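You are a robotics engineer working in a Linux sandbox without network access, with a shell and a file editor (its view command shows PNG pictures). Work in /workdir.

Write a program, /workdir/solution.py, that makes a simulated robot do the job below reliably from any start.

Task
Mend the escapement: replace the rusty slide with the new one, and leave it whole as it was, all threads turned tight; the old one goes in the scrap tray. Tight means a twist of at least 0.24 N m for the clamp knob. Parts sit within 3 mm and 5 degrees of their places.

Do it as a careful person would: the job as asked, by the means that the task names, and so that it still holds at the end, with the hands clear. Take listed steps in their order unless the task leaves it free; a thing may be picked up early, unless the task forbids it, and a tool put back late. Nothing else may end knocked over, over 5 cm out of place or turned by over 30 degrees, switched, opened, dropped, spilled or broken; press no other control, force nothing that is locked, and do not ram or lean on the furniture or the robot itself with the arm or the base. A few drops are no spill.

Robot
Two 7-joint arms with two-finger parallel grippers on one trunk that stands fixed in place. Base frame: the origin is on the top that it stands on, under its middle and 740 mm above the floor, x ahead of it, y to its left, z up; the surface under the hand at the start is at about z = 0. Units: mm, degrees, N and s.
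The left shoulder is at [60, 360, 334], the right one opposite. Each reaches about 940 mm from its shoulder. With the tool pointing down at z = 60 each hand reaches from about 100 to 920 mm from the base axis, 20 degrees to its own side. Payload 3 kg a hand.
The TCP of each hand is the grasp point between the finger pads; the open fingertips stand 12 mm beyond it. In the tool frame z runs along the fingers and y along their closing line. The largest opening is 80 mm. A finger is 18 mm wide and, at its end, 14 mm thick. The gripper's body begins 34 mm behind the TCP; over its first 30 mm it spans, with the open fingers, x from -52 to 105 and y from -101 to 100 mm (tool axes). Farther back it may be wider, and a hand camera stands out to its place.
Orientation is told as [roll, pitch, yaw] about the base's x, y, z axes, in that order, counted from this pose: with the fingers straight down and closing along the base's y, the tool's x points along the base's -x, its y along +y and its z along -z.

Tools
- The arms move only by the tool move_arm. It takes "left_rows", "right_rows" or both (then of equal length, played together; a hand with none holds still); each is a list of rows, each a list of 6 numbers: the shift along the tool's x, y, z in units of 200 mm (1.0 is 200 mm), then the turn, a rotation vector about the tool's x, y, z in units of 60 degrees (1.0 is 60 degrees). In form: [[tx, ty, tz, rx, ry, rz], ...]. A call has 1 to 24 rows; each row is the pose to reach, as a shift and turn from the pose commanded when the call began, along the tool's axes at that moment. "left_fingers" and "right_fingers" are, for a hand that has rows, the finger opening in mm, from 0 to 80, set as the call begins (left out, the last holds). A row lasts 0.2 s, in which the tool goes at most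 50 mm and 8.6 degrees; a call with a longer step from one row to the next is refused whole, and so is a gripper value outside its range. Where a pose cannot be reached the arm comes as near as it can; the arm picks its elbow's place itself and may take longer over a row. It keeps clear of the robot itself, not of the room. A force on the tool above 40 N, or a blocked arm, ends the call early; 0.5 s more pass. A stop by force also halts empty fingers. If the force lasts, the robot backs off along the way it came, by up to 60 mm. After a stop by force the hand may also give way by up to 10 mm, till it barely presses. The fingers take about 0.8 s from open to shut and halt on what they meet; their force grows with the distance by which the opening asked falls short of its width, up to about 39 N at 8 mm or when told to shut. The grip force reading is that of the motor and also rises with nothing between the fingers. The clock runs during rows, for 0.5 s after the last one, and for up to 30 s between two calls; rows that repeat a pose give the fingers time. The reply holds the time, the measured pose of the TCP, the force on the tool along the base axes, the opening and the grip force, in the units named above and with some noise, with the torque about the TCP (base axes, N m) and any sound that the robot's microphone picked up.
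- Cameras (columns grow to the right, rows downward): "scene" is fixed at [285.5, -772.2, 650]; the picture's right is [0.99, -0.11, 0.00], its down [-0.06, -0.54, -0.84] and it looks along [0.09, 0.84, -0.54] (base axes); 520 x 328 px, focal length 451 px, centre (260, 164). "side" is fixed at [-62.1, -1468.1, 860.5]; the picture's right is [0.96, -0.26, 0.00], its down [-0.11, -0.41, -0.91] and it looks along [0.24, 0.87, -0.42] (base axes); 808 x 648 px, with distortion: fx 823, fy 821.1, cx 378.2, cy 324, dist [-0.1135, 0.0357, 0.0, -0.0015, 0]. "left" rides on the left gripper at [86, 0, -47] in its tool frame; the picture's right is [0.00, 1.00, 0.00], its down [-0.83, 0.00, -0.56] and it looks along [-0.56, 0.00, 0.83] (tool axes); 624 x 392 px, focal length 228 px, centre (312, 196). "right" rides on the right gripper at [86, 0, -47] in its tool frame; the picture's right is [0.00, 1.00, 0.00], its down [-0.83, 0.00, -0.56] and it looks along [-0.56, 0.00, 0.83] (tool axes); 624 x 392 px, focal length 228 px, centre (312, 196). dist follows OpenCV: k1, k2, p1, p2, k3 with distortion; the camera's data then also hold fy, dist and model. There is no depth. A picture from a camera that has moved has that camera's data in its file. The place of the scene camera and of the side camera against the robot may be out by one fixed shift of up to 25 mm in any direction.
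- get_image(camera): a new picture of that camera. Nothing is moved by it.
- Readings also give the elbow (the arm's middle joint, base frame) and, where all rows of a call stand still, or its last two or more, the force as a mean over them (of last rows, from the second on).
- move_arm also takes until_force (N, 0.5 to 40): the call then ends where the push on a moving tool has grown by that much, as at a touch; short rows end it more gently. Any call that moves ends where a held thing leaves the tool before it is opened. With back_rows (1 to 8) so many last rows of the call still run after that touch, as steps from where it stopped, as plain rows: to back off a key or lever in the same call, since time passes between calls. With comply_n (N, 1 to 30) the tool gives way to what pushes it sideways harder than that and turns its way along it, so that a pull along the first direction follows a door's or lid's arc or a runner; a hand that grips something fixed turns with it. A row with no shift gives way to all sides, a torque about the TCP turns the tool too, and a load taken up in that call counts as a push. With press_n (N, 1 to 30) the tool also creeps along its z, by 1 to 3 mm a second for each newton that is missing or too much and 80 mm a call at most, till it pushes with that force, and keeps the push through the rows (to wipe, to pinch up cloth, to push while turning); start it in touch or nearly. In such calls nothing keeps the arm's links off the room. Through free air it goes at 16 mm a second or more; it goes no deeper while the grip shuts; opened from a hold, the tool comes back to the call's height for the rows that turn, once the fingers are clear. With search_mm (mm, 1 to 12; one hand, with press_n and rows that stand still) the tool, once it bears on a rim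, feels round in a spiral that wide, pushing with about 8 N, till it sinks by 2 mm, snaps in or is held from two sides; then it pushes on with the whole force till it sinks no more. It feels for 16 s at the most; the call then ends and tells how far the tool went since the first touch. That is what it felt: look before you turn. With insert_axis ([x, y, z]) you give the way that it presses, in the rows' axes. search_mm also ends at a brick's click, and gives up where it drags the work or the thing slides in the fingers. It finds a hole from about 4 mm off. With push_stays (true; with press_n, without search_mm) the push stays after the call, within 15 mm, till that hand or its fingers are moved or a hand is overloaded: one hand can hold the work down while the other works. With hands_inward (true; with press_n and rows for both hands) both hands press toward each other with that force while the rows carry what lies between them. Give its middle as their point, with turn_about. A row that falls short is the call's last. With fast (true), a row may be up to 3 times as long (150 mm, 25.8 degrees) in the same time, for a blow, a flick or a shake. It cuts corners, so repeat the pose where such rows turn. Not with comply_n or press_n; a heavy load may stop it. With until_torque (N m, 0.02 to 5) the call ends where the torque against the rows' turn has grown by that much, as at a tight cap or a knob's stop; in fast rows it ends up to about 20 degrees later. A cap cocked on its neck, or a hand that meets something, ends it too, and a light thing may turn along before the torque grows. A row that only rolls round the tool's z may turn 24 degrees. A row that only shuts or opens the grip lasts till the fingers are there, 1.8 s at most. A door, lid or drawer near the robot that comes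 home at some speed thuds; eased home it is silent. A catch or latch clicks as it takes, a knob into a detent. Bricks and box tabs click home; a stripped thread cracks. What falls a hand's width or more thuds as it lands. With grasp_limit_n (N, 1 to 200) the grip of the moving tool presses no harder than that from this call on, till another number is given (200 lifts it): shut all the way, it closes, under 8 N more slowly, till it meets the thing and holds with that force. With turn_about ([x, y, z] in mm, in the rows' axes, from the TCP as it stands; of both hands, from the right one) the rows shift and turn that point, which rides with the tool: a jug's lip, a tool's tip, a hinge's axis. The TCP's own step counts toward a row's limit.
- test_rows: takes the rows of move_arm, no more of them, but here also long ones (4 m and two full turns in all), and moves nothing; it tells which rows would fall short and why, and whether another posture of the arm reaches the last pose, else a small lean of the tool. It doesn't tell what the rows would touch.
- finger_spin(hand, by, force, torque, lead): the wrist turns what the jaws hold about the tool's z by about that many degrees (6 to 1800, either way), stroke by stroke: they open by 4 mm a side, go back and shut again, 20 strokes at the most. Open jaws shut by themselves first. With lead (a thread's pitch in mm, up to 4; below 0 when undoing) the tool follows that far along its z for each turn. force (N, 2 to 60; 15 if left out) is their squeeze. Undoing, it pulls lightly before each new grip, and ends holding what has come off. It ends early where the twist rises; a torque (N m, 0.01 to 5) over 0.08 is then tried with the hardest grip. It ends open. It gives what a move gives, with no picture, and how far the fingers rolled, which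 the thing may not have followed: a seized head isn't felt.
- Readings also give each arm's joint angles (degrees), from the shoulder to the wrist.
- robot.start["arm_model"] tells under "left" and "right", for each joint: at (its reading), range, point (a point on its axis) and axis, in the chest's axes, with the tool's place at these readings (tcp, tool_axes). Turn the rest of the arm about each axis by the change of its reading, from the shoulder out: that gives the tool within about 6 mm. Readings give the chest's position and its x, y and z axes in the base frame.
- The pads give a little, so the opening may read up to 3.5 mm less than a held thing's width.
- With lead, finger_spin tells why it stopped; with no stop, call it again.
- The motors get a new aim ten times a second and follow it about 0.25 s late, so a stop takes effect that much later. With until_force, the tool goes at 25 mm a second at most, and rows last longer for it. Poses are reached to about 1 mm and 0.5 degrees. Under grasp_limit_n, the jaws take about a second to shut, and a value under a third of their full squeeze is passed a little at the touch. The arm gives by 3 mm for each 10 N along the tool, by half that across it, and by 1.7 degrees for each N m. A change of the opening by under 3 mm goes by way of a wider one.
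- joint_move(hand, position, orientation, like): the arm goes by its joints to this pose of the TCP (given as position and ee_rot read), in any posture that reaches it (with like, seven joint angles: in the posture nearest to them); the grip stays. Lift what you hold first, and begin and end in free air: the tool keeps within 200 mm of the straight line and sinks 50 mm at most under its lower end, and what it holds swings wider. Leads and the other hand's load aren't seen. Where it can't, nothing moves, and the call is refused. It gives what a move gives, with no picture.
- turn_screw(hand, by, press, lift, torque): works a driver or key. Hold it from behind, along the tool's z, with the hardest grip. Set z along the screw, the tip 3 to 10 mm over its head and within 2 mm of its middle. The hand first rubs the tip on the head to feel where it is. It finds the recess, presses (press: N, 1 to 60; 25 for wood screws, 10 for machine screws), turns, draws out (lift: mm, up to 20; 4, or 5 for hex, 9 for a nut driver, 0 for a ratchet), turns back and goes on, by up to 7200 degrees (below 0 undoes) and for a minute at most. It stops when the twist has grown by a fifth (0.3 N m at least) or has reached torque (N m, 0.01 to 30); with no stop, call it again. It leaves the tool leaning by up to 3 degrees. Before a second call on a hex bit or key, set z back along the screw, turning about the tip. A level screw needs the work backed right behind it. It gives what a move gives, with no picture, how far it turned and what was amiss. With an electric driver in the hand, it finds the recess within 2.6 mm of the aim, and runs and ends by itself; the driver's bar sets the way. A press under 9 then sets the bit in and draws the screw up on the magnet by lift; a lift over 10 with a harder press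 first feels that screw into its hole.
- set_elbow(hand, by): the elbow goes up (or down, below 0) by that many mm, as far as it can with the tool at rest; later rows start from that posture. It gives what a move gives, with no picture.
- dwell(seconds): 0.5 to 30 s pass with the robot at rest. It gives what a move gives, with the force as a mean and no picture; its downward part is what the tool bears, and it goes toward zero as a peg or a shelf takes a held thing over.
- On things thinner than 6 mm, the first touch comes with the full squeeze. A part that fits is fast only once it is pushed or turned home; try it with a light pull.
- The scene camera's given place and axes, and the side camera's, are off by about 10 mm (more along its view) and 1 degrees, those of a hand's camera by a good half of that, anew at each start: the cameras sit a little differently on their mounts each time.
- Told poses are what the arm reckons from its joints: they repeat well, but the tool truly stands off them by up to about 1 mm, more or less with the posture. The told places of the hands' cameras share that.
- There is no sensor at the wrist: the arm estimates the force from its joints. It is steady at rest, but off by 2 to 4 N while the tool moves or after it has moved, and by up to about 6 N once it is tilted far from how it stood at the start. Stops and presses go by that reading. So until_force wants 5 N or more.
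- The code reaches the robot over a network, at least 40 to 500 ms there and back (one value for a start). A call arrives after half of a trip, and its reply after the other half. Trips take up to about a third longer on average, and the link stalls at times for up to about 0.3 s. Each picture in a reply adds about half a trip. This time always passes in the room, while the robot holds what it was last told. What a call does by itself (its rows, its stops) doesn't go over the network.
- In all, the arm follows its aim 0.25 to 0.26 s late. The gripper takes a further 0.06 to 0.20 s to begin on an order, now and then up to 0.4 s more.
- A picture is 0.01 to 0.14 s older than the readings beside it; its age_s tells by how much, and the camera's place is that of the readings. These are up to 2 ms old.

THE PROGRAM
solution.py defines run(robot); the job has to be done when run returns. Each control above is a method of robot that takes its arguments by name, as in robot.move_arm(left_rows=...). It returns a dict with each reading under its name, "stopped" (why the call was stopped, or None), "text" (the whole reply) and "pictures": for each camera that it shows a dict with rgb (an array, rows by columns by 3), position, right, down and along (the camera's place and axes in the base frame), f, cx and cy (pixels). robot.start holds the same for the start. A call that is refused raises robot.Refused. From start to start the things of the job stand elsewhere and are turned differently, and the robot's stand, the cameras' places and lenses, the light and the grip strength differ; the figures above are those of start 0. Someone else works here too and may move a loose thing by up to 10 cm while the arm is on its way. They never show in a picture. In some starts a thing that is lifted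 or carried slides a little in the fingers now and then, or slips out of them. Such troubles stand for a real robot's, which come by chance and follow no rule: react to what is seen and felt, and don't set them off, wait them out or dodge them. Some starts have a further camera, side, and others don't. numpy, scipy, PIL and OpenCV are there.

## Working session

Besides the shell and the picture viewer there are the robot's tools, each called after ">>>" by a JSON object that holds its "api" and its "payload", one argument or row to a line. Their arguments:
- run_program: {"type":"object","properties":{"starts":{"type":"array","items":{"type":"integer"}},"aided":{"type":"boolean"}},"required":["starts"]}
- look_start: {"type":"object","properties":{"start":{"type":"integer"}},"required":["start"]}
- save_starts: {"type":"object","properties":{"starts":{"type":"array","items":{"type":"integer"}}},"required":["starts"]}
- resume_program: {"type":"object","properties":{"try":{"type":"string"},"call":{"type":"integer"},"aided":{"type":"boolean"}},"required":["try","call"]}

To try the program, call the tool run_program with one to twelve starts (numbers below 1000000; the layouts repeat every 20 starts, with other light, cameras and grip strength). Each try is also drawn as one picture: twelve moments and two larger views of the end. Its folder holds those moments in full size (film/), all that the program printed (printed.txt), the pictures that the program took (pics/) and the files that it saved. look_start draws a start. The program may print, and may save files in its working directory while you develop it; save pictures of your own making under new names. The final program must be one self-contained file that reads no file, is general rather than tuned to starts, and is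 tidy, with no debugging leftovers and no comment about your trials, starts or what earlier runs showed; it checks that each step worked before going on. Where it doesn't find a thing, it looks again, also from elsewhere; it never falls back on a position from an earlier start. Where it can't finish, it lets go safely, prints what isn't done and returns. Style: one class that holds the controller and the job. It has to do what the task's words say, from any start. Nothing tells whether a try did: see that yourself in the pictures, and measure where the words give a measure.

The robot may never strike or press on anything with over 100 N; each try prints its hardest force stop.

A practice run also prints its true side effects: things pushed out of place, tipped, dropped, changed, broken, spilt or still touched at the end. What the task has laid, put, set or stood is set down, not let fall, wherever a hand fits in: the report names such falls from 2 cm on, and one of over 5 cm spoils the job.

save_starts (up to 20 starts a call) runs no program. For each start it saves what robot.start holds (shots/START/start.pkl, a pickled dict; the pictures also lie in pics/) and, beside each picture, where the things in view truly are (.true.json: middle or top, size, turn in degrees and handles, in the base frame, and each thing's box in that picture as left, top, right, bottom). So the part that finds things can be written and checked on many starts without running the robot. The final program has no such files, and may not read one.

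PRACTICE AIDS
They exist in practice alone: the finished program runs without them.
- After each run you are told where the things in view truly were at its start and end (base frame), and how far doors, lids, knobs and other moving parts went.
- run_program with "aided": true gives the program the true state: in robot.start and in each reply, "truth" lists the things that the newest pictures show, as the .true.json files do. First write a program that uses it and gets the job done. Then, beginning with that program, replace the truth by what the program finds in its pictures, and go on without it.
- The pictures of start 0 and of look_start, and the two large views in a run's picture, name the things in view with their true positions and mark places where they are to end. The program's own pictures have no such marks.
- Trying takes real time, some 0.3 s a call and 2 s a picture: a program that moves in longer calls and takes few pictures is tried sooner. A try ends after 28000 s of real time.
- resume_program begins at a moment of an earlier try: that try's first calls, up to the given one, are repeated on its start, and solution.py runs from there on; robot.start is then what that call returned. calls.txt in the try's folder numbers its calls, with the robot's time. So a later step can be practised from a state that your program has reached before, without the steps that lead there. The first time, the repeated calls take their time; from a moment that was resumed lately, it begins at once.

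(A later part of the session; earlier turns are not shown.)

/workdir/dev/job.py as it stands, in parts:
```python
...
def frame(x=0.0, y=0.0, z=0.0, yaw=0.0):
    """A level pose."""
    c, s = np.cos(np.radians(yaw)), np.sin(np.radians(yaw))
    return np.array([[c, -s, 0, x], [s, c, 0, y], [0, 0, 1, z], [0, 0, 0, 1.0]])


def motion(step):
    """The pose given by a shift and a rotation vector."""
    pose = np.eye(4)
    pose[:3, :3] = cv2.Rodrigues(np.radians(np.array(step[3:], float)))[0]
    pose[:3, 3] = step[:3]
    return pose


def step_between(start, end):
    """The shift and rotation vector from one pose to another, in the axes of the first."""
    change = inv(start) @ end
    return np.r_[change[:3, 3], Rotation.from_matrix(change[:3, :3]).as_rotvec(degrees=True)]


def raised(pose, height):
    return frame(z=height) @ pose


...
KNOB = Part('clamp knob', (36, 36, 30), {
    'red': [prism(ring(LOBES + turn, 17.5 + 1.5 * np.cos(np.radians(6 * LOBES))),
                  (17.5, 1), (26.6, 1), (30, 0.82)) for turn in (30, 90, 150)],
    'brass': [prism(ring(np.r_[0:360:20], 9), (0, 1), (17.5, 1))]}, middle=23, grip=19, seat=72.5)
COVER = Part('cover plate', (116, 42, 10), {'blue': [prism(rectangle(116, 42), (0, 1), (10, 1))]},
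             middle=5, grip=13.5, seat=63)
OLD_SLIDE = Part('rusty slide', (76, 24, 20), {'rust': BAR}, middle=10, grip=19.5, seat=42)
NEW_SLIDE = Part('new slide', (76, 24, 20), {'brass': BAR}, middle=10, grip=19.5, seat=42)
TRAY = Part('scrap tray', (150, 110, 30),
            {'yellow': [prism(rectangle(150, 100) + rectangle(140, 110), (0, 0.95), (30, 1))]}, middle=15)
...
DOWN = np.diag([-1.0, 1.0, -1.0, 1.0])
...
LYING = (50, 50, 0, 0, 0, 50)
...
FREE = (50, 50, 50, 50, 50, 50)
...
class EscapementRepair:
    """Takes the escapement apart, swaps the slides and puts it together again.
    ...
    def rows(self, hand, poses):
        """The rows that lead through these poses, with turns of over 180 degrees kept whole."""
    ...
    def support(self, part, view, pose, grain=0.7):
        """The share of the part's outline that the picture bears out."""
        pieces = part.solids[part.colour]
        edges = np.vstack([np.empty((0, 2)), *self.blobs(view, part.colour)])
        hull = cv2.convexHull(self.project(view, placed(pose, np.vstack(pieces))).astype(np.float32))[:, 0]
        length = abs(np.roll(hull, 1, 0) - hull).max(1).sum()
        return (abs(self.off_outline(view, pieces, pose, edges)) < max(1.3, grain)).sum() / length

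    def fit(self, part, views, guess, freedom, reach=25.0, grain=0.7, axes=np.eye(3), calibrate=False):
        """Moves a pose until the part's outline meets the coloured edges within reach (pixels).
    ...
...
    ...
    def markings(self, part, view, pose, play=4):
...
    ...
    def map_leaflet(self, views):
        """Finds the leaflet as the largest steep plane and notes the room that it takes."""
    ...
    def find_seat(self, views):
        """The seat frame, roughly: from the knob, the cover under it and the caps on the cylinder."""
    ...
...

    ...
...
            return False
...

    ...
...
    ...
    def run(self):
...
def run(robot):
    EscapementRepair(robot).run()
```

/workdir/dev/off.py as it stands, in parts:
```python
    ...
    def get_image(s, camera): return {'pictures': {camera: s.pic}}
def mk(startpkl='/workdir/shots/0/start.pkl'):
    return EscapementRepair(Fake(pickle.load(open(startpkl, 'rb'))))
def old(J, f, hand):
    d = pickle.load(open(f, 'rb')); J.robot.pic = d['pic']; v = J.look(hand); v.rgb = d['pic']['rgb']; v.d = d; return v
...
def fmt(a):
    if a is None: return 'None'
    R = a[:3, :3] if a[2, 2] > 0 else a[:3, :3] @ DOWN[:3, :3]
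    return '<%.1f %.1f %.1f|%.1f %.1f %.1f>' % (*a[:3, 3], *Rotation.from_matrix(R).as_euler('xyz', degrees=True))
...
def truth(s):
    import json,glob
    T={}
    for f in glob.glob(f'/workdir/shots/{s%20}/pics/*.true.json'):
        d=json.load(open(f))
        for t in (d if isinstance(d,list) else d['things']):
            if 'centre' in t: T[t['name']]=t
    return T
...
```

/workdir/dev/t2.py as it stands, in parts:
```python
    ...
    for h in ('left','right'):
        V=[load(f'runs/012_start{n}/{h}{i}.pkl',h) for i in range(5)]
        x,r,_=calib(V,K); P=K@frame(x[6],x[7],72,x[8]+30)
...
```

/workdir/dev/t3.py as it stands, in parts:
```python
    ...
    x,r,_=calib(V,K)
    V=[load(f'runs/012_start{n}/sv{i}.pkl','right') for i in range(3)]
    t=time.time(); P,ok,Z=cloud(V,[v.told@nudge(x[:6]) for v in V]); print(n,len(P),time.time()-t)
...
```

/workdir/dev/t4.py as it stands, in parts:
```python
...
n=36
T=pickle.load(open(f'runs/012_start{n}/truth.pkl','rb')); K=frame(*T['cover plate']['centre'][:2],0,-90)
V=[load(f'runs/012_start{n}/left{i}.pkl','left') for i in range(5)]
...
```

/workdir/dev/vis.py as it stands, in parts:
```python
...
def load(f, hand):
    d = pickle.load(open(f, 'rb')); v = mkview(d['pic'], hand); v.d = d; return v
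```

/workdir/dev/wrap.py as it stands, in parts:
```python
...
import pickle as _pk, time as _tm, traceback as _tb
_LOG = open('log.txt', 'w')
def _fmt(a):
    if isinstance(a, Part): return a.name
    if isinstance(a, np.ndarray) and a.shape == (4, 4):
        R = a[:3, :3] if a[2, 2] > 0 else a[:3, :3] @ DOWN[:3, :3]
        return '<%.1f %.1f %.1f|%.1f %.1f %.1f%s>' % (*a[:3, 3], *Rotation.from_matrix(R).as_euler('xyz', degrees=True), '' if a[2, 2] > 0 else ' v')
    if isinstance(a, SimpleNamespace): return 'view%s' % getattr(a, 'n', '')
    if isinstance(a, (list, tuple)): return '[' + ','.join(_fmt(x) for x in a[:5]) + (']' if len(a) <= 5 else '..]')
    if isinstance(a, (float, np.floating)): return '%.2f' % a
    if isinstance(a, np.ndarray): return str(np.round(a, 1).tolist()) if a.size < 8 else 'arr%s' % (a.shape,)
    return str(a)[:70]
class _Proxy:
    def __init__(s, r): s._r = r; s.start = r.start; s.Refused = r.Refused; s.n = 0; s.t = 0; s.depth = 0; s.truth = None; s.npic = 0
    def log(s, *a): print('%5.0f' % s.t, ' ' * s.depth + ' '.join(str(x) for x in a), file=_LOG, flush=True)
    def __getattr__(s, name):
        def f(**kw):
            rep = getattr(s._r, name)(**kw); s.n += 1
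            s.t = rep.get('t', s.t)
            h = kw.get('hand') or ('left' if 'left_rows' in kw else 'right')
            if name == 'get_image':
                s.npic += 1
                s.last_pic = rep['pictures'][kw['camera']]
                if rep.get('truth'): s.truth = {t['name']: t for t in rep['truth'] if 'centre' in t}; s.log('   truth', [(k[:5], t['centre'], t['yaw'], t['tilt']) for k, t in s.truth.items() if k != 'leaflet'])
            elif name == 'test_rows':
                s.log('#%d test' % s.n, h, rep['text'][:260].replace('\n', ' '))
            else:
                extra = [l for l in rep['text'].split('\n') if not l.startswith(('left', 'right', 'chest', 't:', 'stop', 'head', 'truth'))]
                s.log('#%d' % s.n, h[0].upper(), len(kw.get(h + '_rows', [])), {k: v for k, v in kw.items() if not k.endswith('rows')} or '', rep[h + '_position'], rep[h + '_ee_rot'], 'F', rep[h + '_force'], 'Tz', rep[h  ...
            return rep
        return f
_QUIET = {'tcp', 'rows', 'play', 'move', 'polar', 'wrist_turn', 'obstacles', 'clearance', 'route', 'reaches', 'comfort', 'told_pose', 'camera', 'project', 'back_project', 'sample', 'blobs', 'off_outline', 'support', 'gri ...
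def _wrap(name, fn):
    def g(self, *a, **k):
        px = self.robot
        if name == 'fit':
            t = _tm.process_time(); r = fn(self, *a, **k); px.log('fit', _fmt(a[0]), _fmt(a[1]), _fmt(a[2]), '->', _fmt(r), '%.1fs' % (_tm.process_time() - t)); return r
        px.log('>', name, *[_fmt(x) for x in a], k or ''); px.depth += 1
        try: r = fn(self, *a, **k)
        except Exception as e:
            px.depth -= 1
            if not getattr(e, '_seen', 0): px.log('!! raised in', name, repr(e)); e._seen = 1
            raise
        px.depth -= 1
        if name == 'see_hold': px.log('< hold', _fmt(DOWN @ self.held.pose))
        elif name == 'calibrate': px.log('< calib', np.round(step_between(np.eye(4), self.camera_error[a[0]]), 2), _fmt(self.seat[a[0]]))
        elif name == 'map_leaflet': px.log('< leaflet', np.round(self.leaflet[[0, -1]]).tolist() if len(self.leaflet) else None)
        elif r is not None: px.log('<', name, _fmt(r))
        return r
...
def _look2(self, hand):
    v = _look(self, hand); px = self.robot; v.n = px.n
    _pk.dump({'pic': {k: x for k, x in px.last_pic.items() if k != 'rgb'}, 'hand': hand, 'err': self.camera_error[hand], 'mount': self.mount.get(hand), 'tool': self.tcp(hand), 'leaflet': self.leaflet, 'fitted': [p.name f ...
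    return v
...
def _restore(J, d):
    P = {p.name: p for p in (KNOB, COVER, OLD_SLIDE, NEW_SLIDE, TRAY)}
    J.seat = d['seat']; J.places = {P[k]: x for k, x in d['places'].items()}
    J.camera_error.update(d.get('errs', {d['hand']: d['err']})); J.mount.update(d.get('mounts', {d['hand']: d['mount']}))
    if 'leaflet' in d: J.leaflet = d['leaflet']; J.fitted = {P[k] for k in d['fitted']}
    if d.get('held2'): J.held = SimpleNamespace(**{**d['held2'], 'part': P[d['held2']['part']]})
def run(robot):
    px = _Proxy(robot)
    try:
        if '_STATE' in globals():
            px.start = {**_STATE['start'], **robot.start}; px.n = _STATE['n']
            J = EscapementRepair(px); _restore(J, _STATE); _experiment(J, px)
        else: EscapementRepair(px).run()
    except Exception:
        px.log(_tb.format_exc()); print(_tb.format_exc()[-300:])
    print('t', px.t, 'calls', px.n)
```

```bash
        points, inside = grid.reshape(3, -1).T, np.ones(grid[0].size, bool)
        for view in views:
            mask = ndimage.binary_fill_holes(ndimage.binary_closing(view.colours[part.colour][0]))
            inside[inside] = self.sample(view, mask, points[inside]) > 0.4
        labels = ndimage.label(inside.reshape(grid[0].shape))[0].ravel()
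        shares = np.bincount(labels) * 6 ** 3 / np.prod(part.size)
        for label in np.argsort(-shares)[1:9]:
            body = points[labels == label]
            on_leaflet = (norm((self.leaflet - body.mean(0))[:, :2], axis=1) < 6).any()
            if 0.12 < shares[label] < 15 and not on_leaflet:
                _, sides, yaw = cv2.minAreaRect(np.float32(body[:, :2]))
                yield frame(*body.mean(0), yaw + 90 * (sides[0] < sides[1]))

    def spot(self, part, views, freedom=LYING, grain=2.5):
        """Searches whole pictures for a part; its pose, or None."""
        turns = [(0, 0, 0)] + [(0, 0, 30)] * (part is KNOB)
        if freedom == FREE:
            turns += [(90, 0, 0), (0, 90, 0), (45, 0, 0), (-45, 0, 0), (0, 35, 0), (0, -35, 0)]
            turns += [(-90, 0, 0), (0, -90, 0), (180, 0, 0)] * (part is KNOB)
        best, best_score = None, 0.4 if freedom == FREE else WELL_SEEN
        for patch in self.patches(part, views, part.size[2] if freedom == LYING else 125):
            guess = levelled(patch, 0 if freedom == LYING else patch[2, 3] - part.middle)
            for turn in turns:
                pose, support = self.fit(part, views, guess @ part.turned(turn), freedom, 15, grain)
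                pose, likeness = self.oriented(part, views, pose, freedom == FREE)
                if support + likeness > best_score:
                    best, best_score = pose, support + likeness
        return best

    def markings(self, part, view, pose, play=4):
        """How well a slide's slot, hole and notch show on the face of it that is up; above zero, they do."""
        x, y = np.mgrid[-34:35:2, -10:11:2]
        cut = ((abs(x) < 12) & (abs(y) < 5)) | (np.hypot(x + 28, y) < 4) | ((abs(x - 26) < 3) & (y > 7))
        pattern = cut.ravel() - cut.mean()
        face = np.c_[x.ravel(), y.ravel(), np.full(x.size, 20 * (pose[2, 2] > 0))]
        shifts = play * np.mgrid[-1:1:5j, -1:1:5j, -1:1:3j].reshape(3, -1).T
        points = np.vstack([placed(pose @ frame(dx, dy, 0, yaw), face) for dx, dy, yaw in shifts])
        level = self.sample(view, view.colours[part.colour][1], points).reshape(-1, *x.shape)
        faint = (level / np.maximum(level.max(2, keepdims=True), 1)).reshape(len(shifts), -1)
        return (-faint @ pattern / (norm(pattern) * faint.std(1) * x.size ** 0.5 + 1e-6)).max() - 0.45

    def oriented(self, part, views, pose, overturned=False):
        """Of the poses that share an outline, the one that the part has, and how far its looks speak for it."""
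        if part is KNOB:
            collar = placed(pose, np.c_[ring(np.r_[0:360:60], 6), np.full(6, 4)])
            shown = np.mean([self.sample(view, view.colours['brass'][0], collar) for view in views])
            return pose, (shown - 0.5) * (tilt(pose) > 45)
        turns = [(0, 0, 0), (0, 0, 180)] + [(180, 0, 0), (0, 180, 0)] * overturned
        twins = [pose @ part.turned(turn) for turn in turns]
        if part is NEW_SLIDE and abs(pose[2, 2]) > 0.6:
            scores = [np.mean([self.markings(part, view, twin) for view in views]) for twin in twins]
            return twins[np.argmax(scores)], max(scores)
        last = {**self.places, **self.missing}.get(part, pose)
        return max(twins, key=lambda twin: (part is not NEW_SLIDE and twin[2, 2] > 0,
                                            np.trace(twin[:3, :3].T @ last[:3, :3]))), 0.0

''')
rep('    def overview(','    def calibrate(','''    def overview(self, hand, x, y):
        """Three pictures from high above, side by side; the middle one first."""
        self.make_room_for(hand)
        views = []
        for shift in (-90, 0, 90) if hand == 'right' else (90, 0, -90):
            self.travel(hand, frame(x, y + shift, 380) @ GAZE, fingers=80)
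            views.append(self.look(hand))
        return [views[1], views[0], views[2]]

    def close_views(self, hand, middle):
        """Pictures of a point from three sides, as far as the hand can take them."""
        obstacles, views = self.obstacles(robot=True), []
        for x, y in middle[:2] + ring(np.r_[0:360:120], 65):
            options = []
            for yaw in range(0, 360, 45):
                for height in (135, 200):
                    goal = frame(x, y, middle[2] + height, yaw) @ frame(65) @ GAZE
                    ease = self.comfort(hand, goal, obstacles, 80)
                    if ease > MARGIN:
                        merit = ease - abs(self.wrist_turn(hand, goal)[0]) / 5 - height / 2
                        options.append(SimpleNamespace(merit=merit, hand=hand, goal=goal, above=0))
            stand = self.best_in_reach(options)
            if stand:
                self.travel(hand, stand.goal, fingers=80)
                views.append(self.look(hand))
        return views

    def locate(self, part):
        """Finds a missing part, however it lies: first from high above, then from close by."""
        freedom, (x, y) = LYING if part is TRAY else FREE, self.missing[part][:2, 3]
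        for hand, *lookout in sorted(LOOKOUTS, key=lambda o: np.hypot(o[1] - x, o[2] - y) + 200 * self.at_home(o[0])):
            pose = self.spot(part, self.overview(hand, *lookout), freedom)
            if pose is None:
                continue
            middle = placed(pose, (0, 0, part.middle))
            for hand in sorted(HANDS, key=self.at_home):
                views = self.close_views(hand, middle)
                pose = self.spot(part, views, freedom, grain=0.7) if len(views) > 1 else None
                if pose is not None:
                    del self.missing[part]
                    if self.in_seat(hand, part, pose):
                        self.fitted.add(part)
                    else:
                        self.places[part] = levelled(pose) if stands(pose) else pose
                    return
        raise RuntimeError(f'the {part.name} was not found')

    def in_seat(self, hand, part, pose):
        """Whether this pose is the part's place in the escapement; for the knob, anywhere on the thread."""
        error = step_between(raised(self.seat[hand], part.seat), pose)
        if part is KNOB:
            return norm(error[:2]) < 3 and tilt(pose) < 12 and -4 < error[2] < THREAD_START + 3 - part.seat
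        return norm(error[:2]) < 3 and abs(error[2]) < 4 and norm(error[4:]) < 4 and abs(error[3]) < 15

    def look_again(self, hand, part):
        """Notes the place of a loose thing afresh; it has to be near the last one."""
        view, last = self.look(hand), self.places[part]
        pose, support = self.fit(part, [view], last, LYING)
        if stands(last):
            pose, likeness = self.oriented(part, [view], pose)
            if min(support, support + likeness) < WELL_SEEN:
                pose = self.spot(part, [view])
        elif support < WELL_SEEN:
            pose = last if self.support(part, view, last, 4) > 0.25 else None
        if pose is None:
            self.missing[part] = self.places.pop(part)
            raise RuntimeError(f'the {part.name} is not where it was')
        self.places[part] = pose
        change = step_between(last, pose)
        if norm(change[:3]) > 8 or norm(change[3:]) > (31 if part is KNOB else 8):
            raise RuntimeError(f'the {part.name} has moved')

''')
sub('''        freedom = (50, 50, 20, 0, 0, 50)
        knob = self.spot(KNOB, views, KNOB.seat, freedom)''','''        knob = self.spot(KNOB, views, LEVEL)''')
sub('guess @ frame(yaw=yaw), freedom, reach=15)','guess @ frame(yaw=yaw), LEVEL, reach=15)')
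rep('    def survey(','def run(robot)',open('/dev/stdin').read() if False else '@@TAIL@@\n\n\n')
open('job.py','w').write(s)
E
cat > tail.txt <<'E'
    def survey(self):
        """Finds the escapement, the leaflet, the tray and the new slide."""
        for lookout in LOOKOUTS[:4]:
            views = self.overview(*lookout)
            seat = self.find_seat(views)
            if seat is not None:
                break
        else:
            raise RuntimeError('the escapement was not found')
        self.calibrate('right', seat)
        self.map_leaflet(views)
        for part in (TRAY, NEW_SLIDE):
            for some in (views, views[:2], views[::2]):
                pose = self.spot(part, some)
                if pose is not None:
                    self.places[part] = pose
                    break
            else:
                self.missing[part] = seat
        self.calibrate('left', self.seat['right'])

    # ---------------------------------------------------------------- holding

    @staticmethod
    def grip(part, turn=0.0):
        """The hand's pose in the frame of an upright part that it holds."""
        return frame(z=part.grip, yaw=turn) @ DOWN

    def close_on(self, hand, part, hold, width, force=200.0):
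        """Shuts the fingers on a part; hold is the pose that it will have in the tool frame."""
        self.set_fingers(hand, 0, force)
        self.held = SimpleNamespace(hand=hand, part=part, pose=hold, width=width, opening=min(width + 14, 80))
        self.feel_hold()

    def holds(self):
        return -5 < self.state[self.held.hand + '_opening'] - self.held.width < 3.5

    def feel_hold(self):
        if not self.holds():
            raise RuntimeError(f'the {self.held.part.name} is not between the fingers')

    def see_hold(self):
        """Measures how the part sits in the fingers; tells whether it could be made out."""
        self.feel_hold()
        held = self.held
        view = self.look(held.hand)
        tool = view.told @ inv(self.mount[held.hand])
        freedom = np.add(HELD, (0, 0, 0, 0, 0, 20 * (held.part is KNOB)))
        best, best_support = None, WELL_SEEN
        for shift, sunk, lean in ((0, 0, 0), (0, 8, 0), (10, 0, 0), (-10, 0, 0), (0, 5, 15), (0, 5, -15)):
            guess = tool @ motion([shift, 0, sunk, 0, lean, 0]) @ held.pose
            pose, support = self.fit(held.part, [view], guess, freedom, axes=tool[:3, :3])
            if support > best_support:
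                best, best_support = pose, support
            if best_support > 0.8:
                break
        if best is not None:
            held.pose = inv(tool) @ best
        return best is not None

    def let_go(self):
        held, self.held = self.held, None
        self.set_fingers(held.hand, held.opening)

    def suits(self, hand, part, hold):
        """Whether a part that is held like this can be taken straight to where it belongs."""
        if part is OLD_SLIDE:
            return hand == 'right'
        if part is KNOB:
            return hand == 'left' and tilt(DOWN @ hold) < 15
        error = step_between(self.grip(part, FITTING_TURN[hand]), inv(hold))
        return norm(error[3:]) < 13 and abs(error[0]) < 15

    @staticmethod
    def landing(part, hold):
        """The hand's pose in which a part that is held like this lies over the origin, as upright as can be."""
        across = round(hold[1, 2])
        faces = [hold[:3, 2]]
        if across or part is OLD_SLIDE:
            faces += [-hold[:3, 2], hold[:3, 1], -hold[:3, 1]]
        x, _, z = min(faces, key=lambda face: face[2])
        lean = np.clip(np.degrees(np.arctan2(x, -z)), *LEAN)
        topple = -20 * across * (part is COVER)
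        tool = DOWN @ motion([0, 0, 0, topple, 0, 0]) @ motion([0, 0, 0, 0, lean, 0])
        corners = placed(tool @ hold, part.corners)
        return frame(*-corners.mean(0)[:2], -corners[:, 2].min()) @ tool

    # ---------------------------------------------------------------- taking and laying down

    def square_grips(self, part):
        """The hand's poses with the pads flat on two sides of a loose part: with its width there, and a merit."""
        place = self.places[part]
        if part is not KNOB:
            sides = [(line, width) for line, width in zip(place[:3, :3].T, part.size) if width < 80]
        elif abs(place[2, 2]) > 0.8:
            sides = [(place[:3, :2] @ line, 36) for line in ring(np.r_[90:270:60], 1)]
        else:
            sides = [(np.cross(place[:3, 2], (0, 0, 1)) / norm(place[:2, 2]), 36)]
        for (line, width), sense, shift in product(sides, (1, -1), (0, 20, -20)):
            x, y, z = sense * line
            if abs(z) > 0.6 or (shift and (part is KNOB or width == part.size[0])):
                continue
            start = frame(*placed(place, (shift, 0, part.middle)), np.degrees(np.arctan2(-x, y)))
            start = start @ motion([0, 0, 0, np.degrees(np.arcsin(z)), 0, 0]) @ DOWN
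            x, _, z = start[:3, :3].T @ place[:3, 2]
            for lean in {round(np.clip(np.degrees(np.arctan2(-x, -z)), *LEAN)), 0, 20, *LEAN}:
                pose = start @ motion([0, 0, 0, 0, lean, 0]) @ frame(z=part.middle - part.grip)
                if placed(inv(pose) @ place, part.corners)[:, 2].min() > -28:
                    yield pose, width, -abs(lean) / 4 - abs(shift) / 3 - width / 4

    def choose_grip(self, part):
        """The best way to take a loose part. If need be, the fingers come a little askew and square it as they shut."""
        place, obstacles, options = self.places[part], self.obstacles(part, robot=True), []
        body = [(x, y, z) for *ends, half, z in HAND_BODY for x in ends for y in (-half, half)]
        for (pose, width, merit), (roll, skew) in product(self.square_grips(part), ASKEW):
            opening = width + 14 + abs(skew) / 2
            goal = pose @ motion([0, 0, 0, roll, 0, skew])
            tips = [(x, y, 12) for x, y in rectangle(18, opening + 28)]
            lift = max(1.5 - placed(goal, tips)[:, 2].min(), 0)
            goal, hold = raised(goal, lift), inv(raised(pose, lift)) @ place
            if lift > 5 or placed(goal, body)[:, 2].min() < 4 or (opening > 80 and (roll or skew)):
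                continue
            merit -= abs(roll) / 2 + abs(skew) / 3 + 2 * lift
            if part is not OLD_SLIDE:
                merit -= 3 * tilt(self.landing(part, hold) @ hold)
            for hand in HANDS:
                ease = self.comfort(hand, goal, obstacles, min(opening, 80))
                if ease >= 0:
                    bonus = (min(ease, 10) + ease / 3 + 40 * self.suits(hand, part, hold) - 3 * self.at_home(hand)
                             - abs(self.wrist_turn(hand, goal)[0]) / 60)
                    options.append(SimpleNamespace(merit=merit + bonus, hand=hand, goal=goal, above=LOOK_HEIGHT,
                                                   hold=hold, width=width, opening=min(opening, 80)))
        grip = self.best_in_reach(options)
        if grip is None:
            raise RuntimeError(f'no hand can get at the {part.name}')
        return grip

    def pick_up(self, part):
        """Takes a loose part, looking at it twice on the way down."""
        grip = self.choose_grip(part)
        hand, on_part = grip.hand, inv(self.places[part]) @ grip.goal
        self.travel(hand, raised(grip.goal, LOOK_HEIGHT), fingers=grip.opening)
        self.look_again(hand, part)
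        self.descend(hand, raised(self.places[part] @ on_part, 28))
        self.look_again(hand, part)
        self.go(hand, raised(self.places[part] @ on_part, 26))
        self.descend(hand, self.places[part] @ on_part)
        del self.places[part]
        self.close_on(hand, part, grip.hold, grip.width)
        self.draw_clear()

    def lift_off(self, part):
        """Takes a part out of the escapement with the right hand; the cover as deep in the fingers as it goes."""
        grip = raised(self.grip(part, FITTING_TURN['right']), -6 * (part is COVER))
        goal = raised(self.seat['right'], part.seat) @ grip
        self.make_room_for('right')
        self.travel('right', raised(goal, 110 - goal[2, 3]), fingers=part.size[1] + 14)
        self.go('right', raised(goal, 26), stride=20.0)
        self.descend('right', goal)
        if part is COVER:
            cover, support = self.fit(COVER, [self.look('right')], raised(self.seat['right'], COVER.seat), LYING)
            if support > WELL_SEEN:
                self.seat['right'] = raised(cover, -COVER.seat)
        self.fitted.remove(part)
        self.close_on('right', part, inv(grip), part.size[1])
        self.draw_clear()

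    def draw_clear(self):
        """Lifts the held part gently straight up, off whatever is round it; one that is caught is let go."""
        hand, part = self.held.hand, self.held.part
        height = max(self.free_height(hand, self.aim[hand], self.obstacles()) - self.aim[hand][2, 3], 15)
        stopped = self.move(hand, raised(self.aim[hand], height), stride=5.0, until_force=20)
        self.feel_hold()
        if stopped:
            self.write_off()
            raise RuntimeError(f'the {part.name} is caught')

    def write_off(self):
        """Opens the hand, and notes that its part has to be looked for."""
        self.fitted.discard(self.held.part)
        self.missing[self.held.part] = self.tcp(self.held.hand) @ self.held.pose
        self.let_go()

    def landings(self, spots, obstacles):
        """Those of these level frames at which the hand has room to lay its part down."""
        held = self.held
        landing = self.landing(held.part, held.pose)
        for spot in spots:
            goal = spot @ landing
            ease = self.comfort(held.hand, goal, obstacles, held.opening, loaded=True)
            if ease >= 0:
                merit = 8 * ease - abs(self.wrist_turn(held.hand, goal)[0]) / 2
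                yield SimpleNamespace(merit=merit, hand=held.hand, goal=goal, above=45, spot=spot)

    def carry_over(self, options):
        """Brings the held part over the best of these landings; returns its frame."""
        landing = self.best_in_reach(options)
        if landing is None:
            raise RuntimeError(f'there is no place in reach for the {self.held.part.name}')
        self.travel(landing.hand, raised(landing.goal, landing.above))
        return landing.spot

    def put_down(self, spot):
        """Sets the held part down by touch and looks how it lies; one that has had to tip over is missing."""
        held = self.held
        self.see_hold()
        goal = spot @ self.landing(held.part, held.pose)
        self.go(held.hand, raised(goal, 22), stride=25.0)
        if not self.feel(held.hand, raised(goal, -10), force=7):
            raise RuntimeError(f'nothing was felt under the {held.part.name}')
        self.feel_hold()
        self.write_off()
        self.rise(held.hand, goal[2, 3] + LOOK_HEIGHT)
        if tilt(goal @ held.pose) < 12:
            self.places[held.part] = levelled(self.missing.pop(held.part), spot[2, 3])
            self.look_again(held.hand, held.part)

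    def set_aside(self):
        """Lays the held part on a free spot from which a hand can take it on."""
        hand, part, hold = self.held.hand, self.held.part, self.held.pose
        obstacles = self.obstacles(robot=True)
        takers = {KNOB: [('left', turn) for turn in (0, 120, 240)], OLD_SLIDE: [('right', 0), ('right', 180)]}
        spots = [frame(x, y, 0, heading(self.seat[hand]) + yaw)
                 for x, y in np.mgrid[240:610:30, -420:70:30].reshape(2, -1).T for yaw in range(0, 360, 45)
                 if self.polar('right', frame(x, y))[0] > 250 and norm(obstacles[:, :2] - (x, y), axis=1).min() > 70]
        options = []
        for option in self.landings(spots, obstacles):
            place = levelled(option.goal @ hold)
            ease = max(self.comfort(taker, place @ self.grip(part, turn), obstacles, 60)
                       for taker, turn in takers.get(part, FITTING_TURN.items()))
            option.merit += 8 * ease - norm((option.goal - self.aim[hand])[:2, 3]) - norm((place - self.seat[hand])[:2, 3])
            options.append(option)
        self.put_down(self.carry_over(options))

    # ---------------------------------------------------------------- fitting

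    def insert(self, depth):
        """Lowers the held part over the stud until its underside is down at this height."""
        hand, part = self.held.hand, self.held.part
        self.travel(hand, raised(self.seat[hand], STUD_TOP + 20) @ self.grip(part, FITTING_TURN[hand]))
        for _ in range(3):
            if not (self.see_hold() and self.suits(hand, part, self.held.pose)):
                raise RuntimeError(f'the {part.name} does not sit well in the fingers')
            hold = self.held.pose
            if part is KNOB:
                hold = hold @ frame(yaw=-heading(DOWN @ hold))
            goal = self.seat[hand] @ inv(hold)
            for gap in (9, 4):
                self.go(hand, raised(goal, STUD_TOP + gap), stride=10.0)
            self.feel(hand, raised(goal, depth - 6))
            for searches_left in (3, 2, 1, 0):
                self.feel_hold()
                if (self.tcp(hand) @ hold)[2, 3] < depth + 2.5:
                    return
                if searches_left:
                    self.play(hand, [self.aim[hand]] * 2, press_n=10, search_mm=4)
                    self.aim[hand] = self.tcp(hand)
            self.draw_clear()
        raise RuntimeError(f'the {part.name} does not go in')

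    def check_seated(self, hand, part):
        view, seat = self.look(hand), raised(self.seat[hand], part.seat)
        if part is NEW_SLIDE:
            seated = self.markings(part, view, seat, 2) > 0
        else:
            pose, support = self.fit(part, [view], seat, (5, 5, 5, 2, 2, 20))
            error = step_between(seat, pose)
            seated = support > 0.4 and norm(error[:3]) < 2.8 and norm(error[3:5 if part is KNOB else 6]) < 4
        if not seated:
            self.fitted.remove(part)
            self.missing[part] = seat
            raise RuntimeError(f'the {part.name} is not seen in its place')

    # ---------------------------------------------------------------- the knob

    def over_stud(self, height, turn):
        """The left hand's pose on a knob that stands at this height."""
        return raised(self.seat['left'], height) @ self.grip(KNOB, turn)

    def roll(self, turn, lead=0.0, swing=23.0, **options):
        """Turns the left hand about the stud to this yaw, rising by the lead for each full turn."""
        here = inv(self.over_stud(0, 0) @ DOWN) @ self.aim['left']
        angle = turn - heading(here)
        shares = np.linspace(0, angle, int(abs(angle) / swing) + 2)[1:]
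        return self.play('left', [self.over_stud(here[2, 3] + lead * share / 360, heading(here) + share)
                                  for share in shares], **options)

    def see_knob(self):
        """The height and the yaw of the knob on the stud."""
        view, seat = self.look('left'), self.seat['left']
        fits = [self.fit(KNOB, [view], seat @ frame(z=THREAD_START - 3, yaw=yaw), (1, 1, 10, 0, 0, 30))
                for yaw in (-20, 0, 20)]
        pose, support = max(fits, key=lambda fit: fit[1])
        if support < WELL_SEEN or pose[2, 3] > THREAD_START + 4:
            self.fitted.remove(KNOB)
            self.missing[KNOB] = pose
            raise RuntimeError('the clamp knob is not seen on its thread')
        return pose[2, 3], heading(inv(seat) @ pose)

    def come_to_knob(self):
        self.make_room_for('left')
        self.travel('left', self.over_stud(103, 0), fingers=KNOB.size[1] + 14)
        self.descend('left', self.over_stud(self.see_knob()[0], 0))

    def grip_knob(self, turn, force=200.0):
        """Turns the open hand to about this yaw and shuts it on two flats; returns the knob's height and the yaw."""
        self.roll(turn)
        height, lobes = self.see_knob()
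        turn += (lobes - turn + 30) % 60 - 30
        self.go('left', self.over_stud(height, turn), swing=15.0, stride=15.0)
        self.close_on('left', KNOB, inv(self.grip(KNOB)), KNOB.size[1], force)
        return height, turn

    def knob_is_free(self):
        """Tries the held knob with a light pull."""
        start, height = self.aim['left'], self.tcp('left')[2, 3]
        self.move('left', raised(start, 4.5))
        if self.tcp('left')[2, 3] > height + 3:
            return True
        self.move('left', start)
        return False

    def unscrew_knob(self):
        self.come_to_knob()
        turn = STROKE[0]
        for _ in range(24):
            height, turn = self.grip_knob(turn)
            self.roll(turn + 180, THREAD_PITCH)
            if height > THREAD_START - 3 and self.knob_is_free():
                self.fitted.remove(KNOB)
                self.draw_clear()
                return
            self.let_go()
            turn = STROKE[0] + (turn - STROKE[0] + 30) % 60 - 30
        raise RuntimeError('the clamp knob does not come off')

    def tighten_knob(self):
        """Runs the knob down with a light grip, then turns it slowly until the twist is felt twice running."""
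        self.come_to_knob()
        turn, stops = STROKE[1], 0
        for _ in range(30):
            height, turn = self.grip_knob(turn, force=200.0 if stops else 20.0)
            if stops:
                stopped = self.roll(turn - 70, THREAD_PITCH, swing=3.0, until_torque=TIGHT)
            else:
                stopped = self.roll(turn - 180, THREAD_PITCH + 2 * (height > THREAD_START - 1), until_torque=0.2)
            self.let_go()
            stops = stops + 1 if stopped else 0
            if stops == 3:
                return
            turn = STROKE[1] + (turn - STROKE[1] + 30) % 60 - 30
        raise RuntimeError('the clamp knob does not come tight')

    # ---------------------------------------------------------------- the job

    def in_tray(self):
        """Whether the rusty slide lies in the scrap tray."""
        if OLD_SLIDE not in self.places or TRAY not in self.places:
            return False
        corners = placed(inv(self.places[TRAY]) @ self.places[OLD_SLIDE], OLD_SLIDE.corners)
        return (abs(corners).max(0) < (75, 55, 35)).all()

    def scrap_old_slide(self):
        """Lays the rusty slide in the tray. If it has fallen in, it stays as it lies only where no hand can take it."""
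        self.scrapped = self.in_tray()
        if OLD_SLIDE in self.fitted:
            self.lift_off(OLD_SLIDE)
        else:
            self.pick_up(OLD_SLIDE)
        self.scrapped = False
        if not self.suits(self.held.hand, OLD_SLIDE, self.held.pose):
            return
        spots = [frame(x, y, TRAY_FLOOR, yaw) for x, y, yaw in np.mgrid[-20:21:10, -6:7:6, 0:360:30].reshape(3, -1).T]
        tray = self.places[TRAY]
        spot = inv(tray) @ self.carry_over(self.landings([tray @ spot for spot in spots], self.obstacles(robot=True)))
        self.look_again('right', TRAY)
        self.scrapped = True
        self.put_down(self.places[TRAY] @ spot)

    def fit_in(self, part):
        self.pick_up(part)
        hand = self.held.hand
        if not self.suits(hand, part, self.held.pose):
            return
        self.insert(THREAD_START if part is KNOB else part.seat)
        self.let_go()
        self.fitted.add(part)
        self.rise(hand, 130)
        if part is not KNOB:
            self.check_seated(hand, part)

    def finish(self):
        self.tighten_knob()
        self.rise('left', 130)
        for part in (COVER, KNOB):
            self.check_seated('left', part)
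        self.tight = True

    def to_do(self):
        """What is left of the job, in its order."""
        left = []
        if not (self.scrapped and self.in_tray()):
            left += [('take off', part) for part in (KNOB, COVER) if part in self.fitted] + [('scrap', OLD_SLIDE)]
        left += [('fit', part) for part in (NEW_SLIDE, COVER, KNOB) if part not in self.fitted or left]
        return left + [('tighten', KNOB)] * (not self.tight)

    def advance(self):
        """Does the next thing that the state of the job calls for."""
        action, part = self.to_do()[0]
        astray = [other for other, place in self.places.items() if other not in (part, OLD_SLIDE) and not stands(place)]
        if len(self.seat) < 2:
            self.survey()
        elif self.held:
            self.set_aside()
        elif self.missing:
            self.locate(next(iter(self.missing)))
        elif astray:
            self.pick_up(astray[0])
        elif action == 'take off' and part is KNOB:
            self.unscrew_knob()
        elif action == 'take off':
            self.lift_off(part)
        elif action == 'scrap':
            self.scrap_old_slide()
        elif action == 'fit':
            self.fit_in(part)
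        else:
            self.finish()

    def recover(self):
        """Gets the hands clear after a step that went wrong; a part that is still held stays in the hand."""
        if self.held and (self.held.part in self.fitted or not self.holds()):
            self.write_off()
        if self.held:
            self.draw_clear()
        else:
            for hand in HANDS:
                self.rise(hand, 150)

    def withdraw(self):
        """Lowers what is held until it rests, lets go of it and takes the hands away."""
        if self.held:
            self.feel(self.held.hand, raised(self.aim[self.held.hand], -self.aim[self.held.hand][2, 3]))
            self.write_off()
        for hand in HANDS:
            self.rise(hand, 300)

    def attempt(self, step):
        try:
            step()
            return True
        except (RuntimeError, self.robot.Refused) as trouble:
            print(trouble)
            return False

    def run(self):
        went_well = True
        for _ in range(MOST_STEPS):
            if self.to_do():
                went_well = self.attempt(self.advance if went_well else self.recover)
        self.attempt(self.withdraw)
        left = [f'{action} the {part.name}' for action, part in self.to_do()]
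        print('Not done: ' + ', '.join(left) + '.' if left else 'The escapement is mended.')
E
python3 - <<'E'
s=open('/workdir/dev/job.py').read()
s=s.replace('@@TAIL@@\n',open('/workdir/dev/tail.txt').read())
s=s.replace('from dataclasses import dataclass\n','from dataclasses import dataclass\nfrom itertools import product\n')
s=s.replace("STROKE = (","ASKEW = [(0, 0), (10, 0), (-10, 0), (0, 20), (0, -20)]  # rolls and turns off a square grip\nSTROKE = (")
s=s.replace("LOOK_HEIGHT = 85.0\n","LOOK_HEIGHT = 85.0\nMOST_STEPS = 90\n")
open('/workdir/dev/job.py','w').write(s)
E
python3 -c "import job" && wc -l job.py
```

```text
1149 job.py
```

```bash
cd /workdir/dev && python3 - <<'E'
s=open('job.py').read()
i=s.index("        left = []\n        if not (self.scrapped"); j=s.index("    def advance(")
s=s[:i]+'''        scrapped, stack = self.scrapped and self.in_tray(), [NEW_SLIDE, COVER, KNOB]
        while scrapped and stack and stack[0] in self.fitted:
            del stack[0]
        return ([('take off', part) for part in stack[::-1] if part in self.fitted]
                + [('scrap', OLD_SLIDE)] * (not scrapped)
                + [('fit', part) for part in stack]
                + [('tighten', KNOB)] * (not self.tight))

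'''+s[j:]
open('job.py','w').write(s)
E
cat > t5.py <<'E'
from off import *
import time
rng=np.random.default_rng(1)
for n in (14,21,22,29,32,36,38,39):
    D=f'/workdir/runs/012_start{n}/'; J=mk(D+'start.pkl'); T=pickle.load(open(D+'truth.pkl','rb')); K=frame(*T['cover plate']['centre'][:2],0,-90)
    t=time.time()
    views=[old(J,D+f'sv{i}.pkl','right') for i in (1,0,2)]
    seat=J.find_seat(views); print(n,fmt(inv(K)@seat),round(time.time()-t,1))
    for h in ('left','right'):
        V=[old(J,D+f'{h}{i}.pkl',h) for i in (0,1,3,2)]
        g=K@frame(*rng.uniform(-15,15,2),63,rng.uniform(-2,2))
        c,s=J.fit(COVER,V,g,LYING,reach=50,calibrate=True); J.seat[h]=raised(c,-63)
    J.map_leaflet(views)
    for part in (TRAY,NEW_SLIDE):
        if part.name not in T: continue
        S=T[part.name]; F=frame(*S['centre'][:2],0,S['yaw']); o=[]
        for v in (views,views[:2],views[::2]):
            t=time.time(); p=J.spot(part,v); o.append(None if p is None else fmt(inv(F)@p).replace(' 0.0|0.0 0.0','').replace(' 0.0|0.0 -0.0','')+'%.2f'%J.support(part,v[0],p,2.5)+('/%.2f'%J.markings(part,v[0],p) if part is NEW_SLIDE else '')+' %.1fs'%(time.time()-t))
        print('  ',part.name,o)
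    t=time.time()
    print('   lying',[fmt(J.spot(p,views)) for p in (OLD_SLIDE,KNOB,COVER)],'free',[fmt(J.spot(p,views,FREE)) for p in (OLD_SLIDE,KNOB,COVER,NEW_SLIDE)],round(time.time()-t,1))
E
python3 t5.py
```

```text
14 <0.8 -0.5 0.0|0.0 0.0 0.2> 1.8
   scrap tray ['<0.1 -1.0 -179.8>0.97 0.1s', '<-0.1 -1.5 -179.7>0.97 0.1s', '<0.2 -0.5 -179.8>0.97 0.1s']
   new slide ['<-1.4 1.5 0.8>0.90/0.36 0.2s', '<-0.9 1.6 1.4>0.89/0.36 0.2s', '<-1.8 1.4 0.4>0.90/0.36 0.1s']
   lying ['None', 'None', 'None'] free ['None', '<237.1 -125.5 74.5|17.2 -0.4 150.1>', '<240.2 -120.2 59.8|2.5 2.4 90.0>', '<227.4 -323.0 -1.5|13.7 0.5 -178.3>'] 9.4
21 <-0.0 2.3 0.0|0.0 0.0 -0.9> 1.4
   scrap tray ['<-0.1 2.8 179.5>0.97 0.1s', '<-0.1 3.3 179.5>0.97 0.1s', '<0.1 2.3 179.5>0.96 0.1s']
   new slide ['<1.6 1.4 -0.5>0.91/-0.01 0.3s', '<1.0 1.1 -0.7>0.91/-0.05 0.2s', '<2.1 1.6 -0.5>0.92/-0.00 0.2s']
   lying ['None', 'None', 'None'] free ['None', '<289.1 -117.5 74.5|2.0 -7.9 89.6>', '<290.8 -120.6 58.7|-2.1 3.4 89.4>', '<279.0 -320.3 1.1|-24.5 2.5 171.9>'] 7.5
22 <-4.4 -1.2 0.0|0.0 0.0 0.2> 1.8
   scrap tray ['<0.3 2.0 -179.9>0.96 0.1s', '<-0.2 2.2 180.0>0.96 0.0s', '<0.6 1.6 -179.9>0.96 0.0s']
   new slide ['<1.4 -3.8 -1.0>0.90/0.26 0.1s', '<2.4 -3.5 -1.3>0.90/0.26 0.2s', '<1.3 -4.7 -2.4>0.89/0.21 0.2s']
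   lying ['None', 'None', 'None'] free ['None', '<344.9 -65.9 74.8|15.1 -2.5 -29.3>', '<344.7 -103.0 65.2|-70.3 -70.9 129.6>', '<478.8 -192.9 1.9|-20.2 9.4 26.7>'] 6.5
29 <1.9 13.9 0.0|0.0 0.0 0.0> 1.1
   scrap tray ['<-1.3 3.9 179.7>0.93 0.1s', '<-2.2 4.1 179.8>0.93 0.1s', '<-0.7 3.6 179.7>0.93 0.1s']
   new slide ['<0.1 -5.6 -1.6>0.90/0.27 0.2s', '<1.3 -6.1 -2.1>0.90/0.29 0.2s', '<-0.6 -5.2 -2.6>0.90/0.26 0.1s']
   lying ['None', 'None', 'None'] free ['None', '<296.4 28.6 74.5|8.2 9.7 -151.8>', '<292.5 30.6 61.6|-2.6 1.0 90.0>', '<485.0 13.8 3.9|-21.8 9.7 74.8>'] 5.8
32 <2.4 5.8 0.0|0.0 0.0 0.1> 0.8
   new slide ['<-2.0 0.3 -0.7>0.92/0.36 0.1s', '<-2.0 0.4 -0.5>0.91/0.36 0.1s', '<-1.9 0.3 -0.8>0.92/0.36 0.2s']
   lying ['None', 'None', 'None'] free ['None', '<240.7 29.3 73.4|1.5 0.8 150.2>', '<241.3 30.2 62.7|-1.9 -0.8 90.1>', '<188.7 -243.3 -1.3|13.2 1.6 157.9>'] 3.7
36 <0.8 -3.0 0.0|0.0 0.0 0.2> 0.9
   scrap tray ['<0.3 0.0 179.7>0.94 0.1s', '<0.1 -0.1 179.7>0.94 0.1s', '<0.6 -0.1 179.7>0.94 0.1s']
   new slide ['<0.9 2.3 0.1>0.91/0.42 0.2s', '<0.6 2.5 -0.1>0.91/0.42 0.2s', '<1.7 2.1 0.7>0.91/0.41 0.2s']
   lying ['None', 'None', 'None'] free ['None', '<287.2 -119.6 74.5|7.3 -2.2 89.6>', '<292.4 -131.3 39.8|-5.0 35.8 87.4>', '<421.7 -79.8 0.7|13.9 -0.6 -63.5>'] 5.2
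38 <3.8 -6.1 0.0|0.0 0.0 0.5> 0.9
   scrap tray ['<1.3 1.2 179.9>0.86 0.1s', '<0.6 1.3 179.9>0.86 0.1s', '<1.5 1.5 179.9>0.86 0.1s']
   new slide ['<0.3 3.3 -1.2>0.89/0.18 0.2s', '<-0.6 3.3 -3.0>0.89/0.17 0.1s', '<0.5 3.2 -0.2>0.89/0.17 0.1s']
   lying ['None', 'None', 'None'] free ['None', '<339.8 -21.0 73.8|1.5 1.2 29.7>', '<340.7 -21.2 61.8|9.3 1.5 90.1>', '<524.2 -28.3 10.6|73.0 -21.7 97.1>'] 5.3
39 <5.1 8.0 0.0|0.0 0.0 0.1> 1.2
   scrap tray ['<-1.0 3.1 179.9>0.93 0.1s', '<-1.4 3.4 179.5>0.93 0.1s', '<-0.8 2.6 179.9>0.93 0.1s']
   new slide ['<1.0 0.8 -0.8>0.93/0.46 0.1s', '<1.3 1.2 -0.9>0.93/0.44 0.2s', '<0.3 0.5 -0.5>0.93/0.44 0.2s']
   lying ['None', 'None', 'None'] free ['None', '<291.2 -12.7 75.1|-1.6 -18.7 91.0>', '<291.4 -19.3 61.6|-3.4 -1.9 90.0>', '<136.6 -95.8 1.8|0.9 4.2 21.4>'] 6.1
```

```bash
cd /workdir/dev && python3 - <<'E'
s=open('wrap.py').read()
s=s.replace("'markings', 'resting', 'hidden'}","'markings', 'resting', 'hidden', 'free_height', 'at_home', 'holds', 'suits', 'landing', 'square_grips', 'landings', 'patches', 'in_tray', 'to_do', 'attempt', 'advance', 'run', 'in_seat', 'descend', 'feel', 'let_go', 'close_on'}")
s=s.replace("    if isinstance(a, SimpleNamespace): return 'view%s' % getattr(a, 'n', '')","    if isinstance(a, SimpleNamespace): return 'view%s' % a.n if hasattr(a, 'n') else '{' + ' '.join(k + '=' + _fmt(DOWN @ x if k == 'hold' else x) for k, x in vars(a).items() if k not in ('above', 'spot')) + '}'")
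s=s.replace("px.log('>', name, *[_fmt(x) for x in a], k or '')","px.log('>', name, *[_fmt(x) if name not in ('best_in_reach', 'carry_over') else len(x) if isinstance(x, list) else '' for x in a], k or '')")
s=s.replace("if name == 'see_hold': px.log('< hold', _fmt(DOWN @ self.held.pose))","if name == 'see_hold': px.log('< hold', r, _fmt(DOWN @ self.held.pose))\n        elif name == 'locate': px.log('< LOCATED', a[0].name, _fmt(self.places.get(a[0], 'seat')), 'TRUE', (px.truth or {}).get(a[0].name) and [px.truth[a[0].name][q] for q in ('centre', 'yaw', 'tilt')])")
s=s.replace("'leaflet': self.leaflet,","'leaflet': self.leaflet, 'missing': {p.name: x for p, x in self.missing.items()}, 'scrapped': self.scrapped,")
s=s.replace("    if d.get('held2'):","    J.missing = {P[k]: x for k, x in d.get('missing', {}).items()}; J.scrapped = d.get('scrapped', False)\n    if d.get('held2'):")
s=s.replace("if not getattr(e, '_seen', 0): px.log","if not getattr(e, '_seen', 0): print('%.0f' % px.t, end=' '); px.log")
# dev-only test rig: let go of a carried part at a random moment
s=s.replace("""            rep = getattr(s._r, name)(**kw); s.n += 1
""","""            J = getattr(s, 'J', None); rows = name == 'move_arm' and J and J.held and J.held.part not in J.fitted and kw.get(J.held.hand + '_rows')
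            if rows and len(kw) == 1 and len(rows) > 5 and _DROP and s.drops < _DROP[1] and s.rng.random() < _DROP[0] and J.holds():
                h = J.held.hand; k = int(s.rng.integers(2, len(rows) - 1)); s.drops += 1
                P = [motion(np.array(r) * (200, 200, 200, 60, 60, 60)) for r in rows]
                s._r.move_arm(**{h + '_rows': rows[:k]})
                rest = [(step_between(P[k - 1], p) / (200, 200, 200, 60, 60, 60)).tolist() for p in [P[k - 1]] * int(s.rng.integers(1, 4)) + P[k:k + 3]]
                s._r.move_arm(**{h + '_rows': rest, h + '_fingers': min(J.held.width + 8, 80)})
                rep = s._r.move_arm(**{h + '_rows': [[0] * 6], h + '_fingers': 0}); s.n += 3
                rep['stopped'] = 'test rig drop'; s.log('RIG DROP', J.held.part.name, k, len(rows)); s.t = rep['t']
                return rep
            rep = getattr(s._r, name)(**kw); s.n += 1
""")
s=s.replace("s.npic = 0\n","s.npic = 0; s.drops = 0; s.rng = np.random.default_rng(int(abs(sum(r.start['left_position'])) * 10) + int(_tm.time()))\n",1)
s=s.replace("_LOG = open(","_DROP = None\n_LOG = open(")
s=s.replace("        else: EscapementRepair(px).run()","        else: px.J = EscapementRepair(px); px.J.run()")
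s=s.replace("J = EscapementRepair(px); _restore","J = px.J = EscapementRepair(px); _restore")
open('wrap.py','w').write(s)
E
cat > mk <<'E'
#!/bin/bash
# mk [p max]: dev solution.py; with p, the test rig lets go of carried parts
cd /workdir; cat dev/job.py dev/wrap.py > solution.py; [ -n "$1" ] && echo "_DROP = ($1, $2)" >> solution.py; python3 -c "import ast;ast.parse(open('solution.py').read())"
E
chmod +x mk; ./mk
```

```text
(no output)
```

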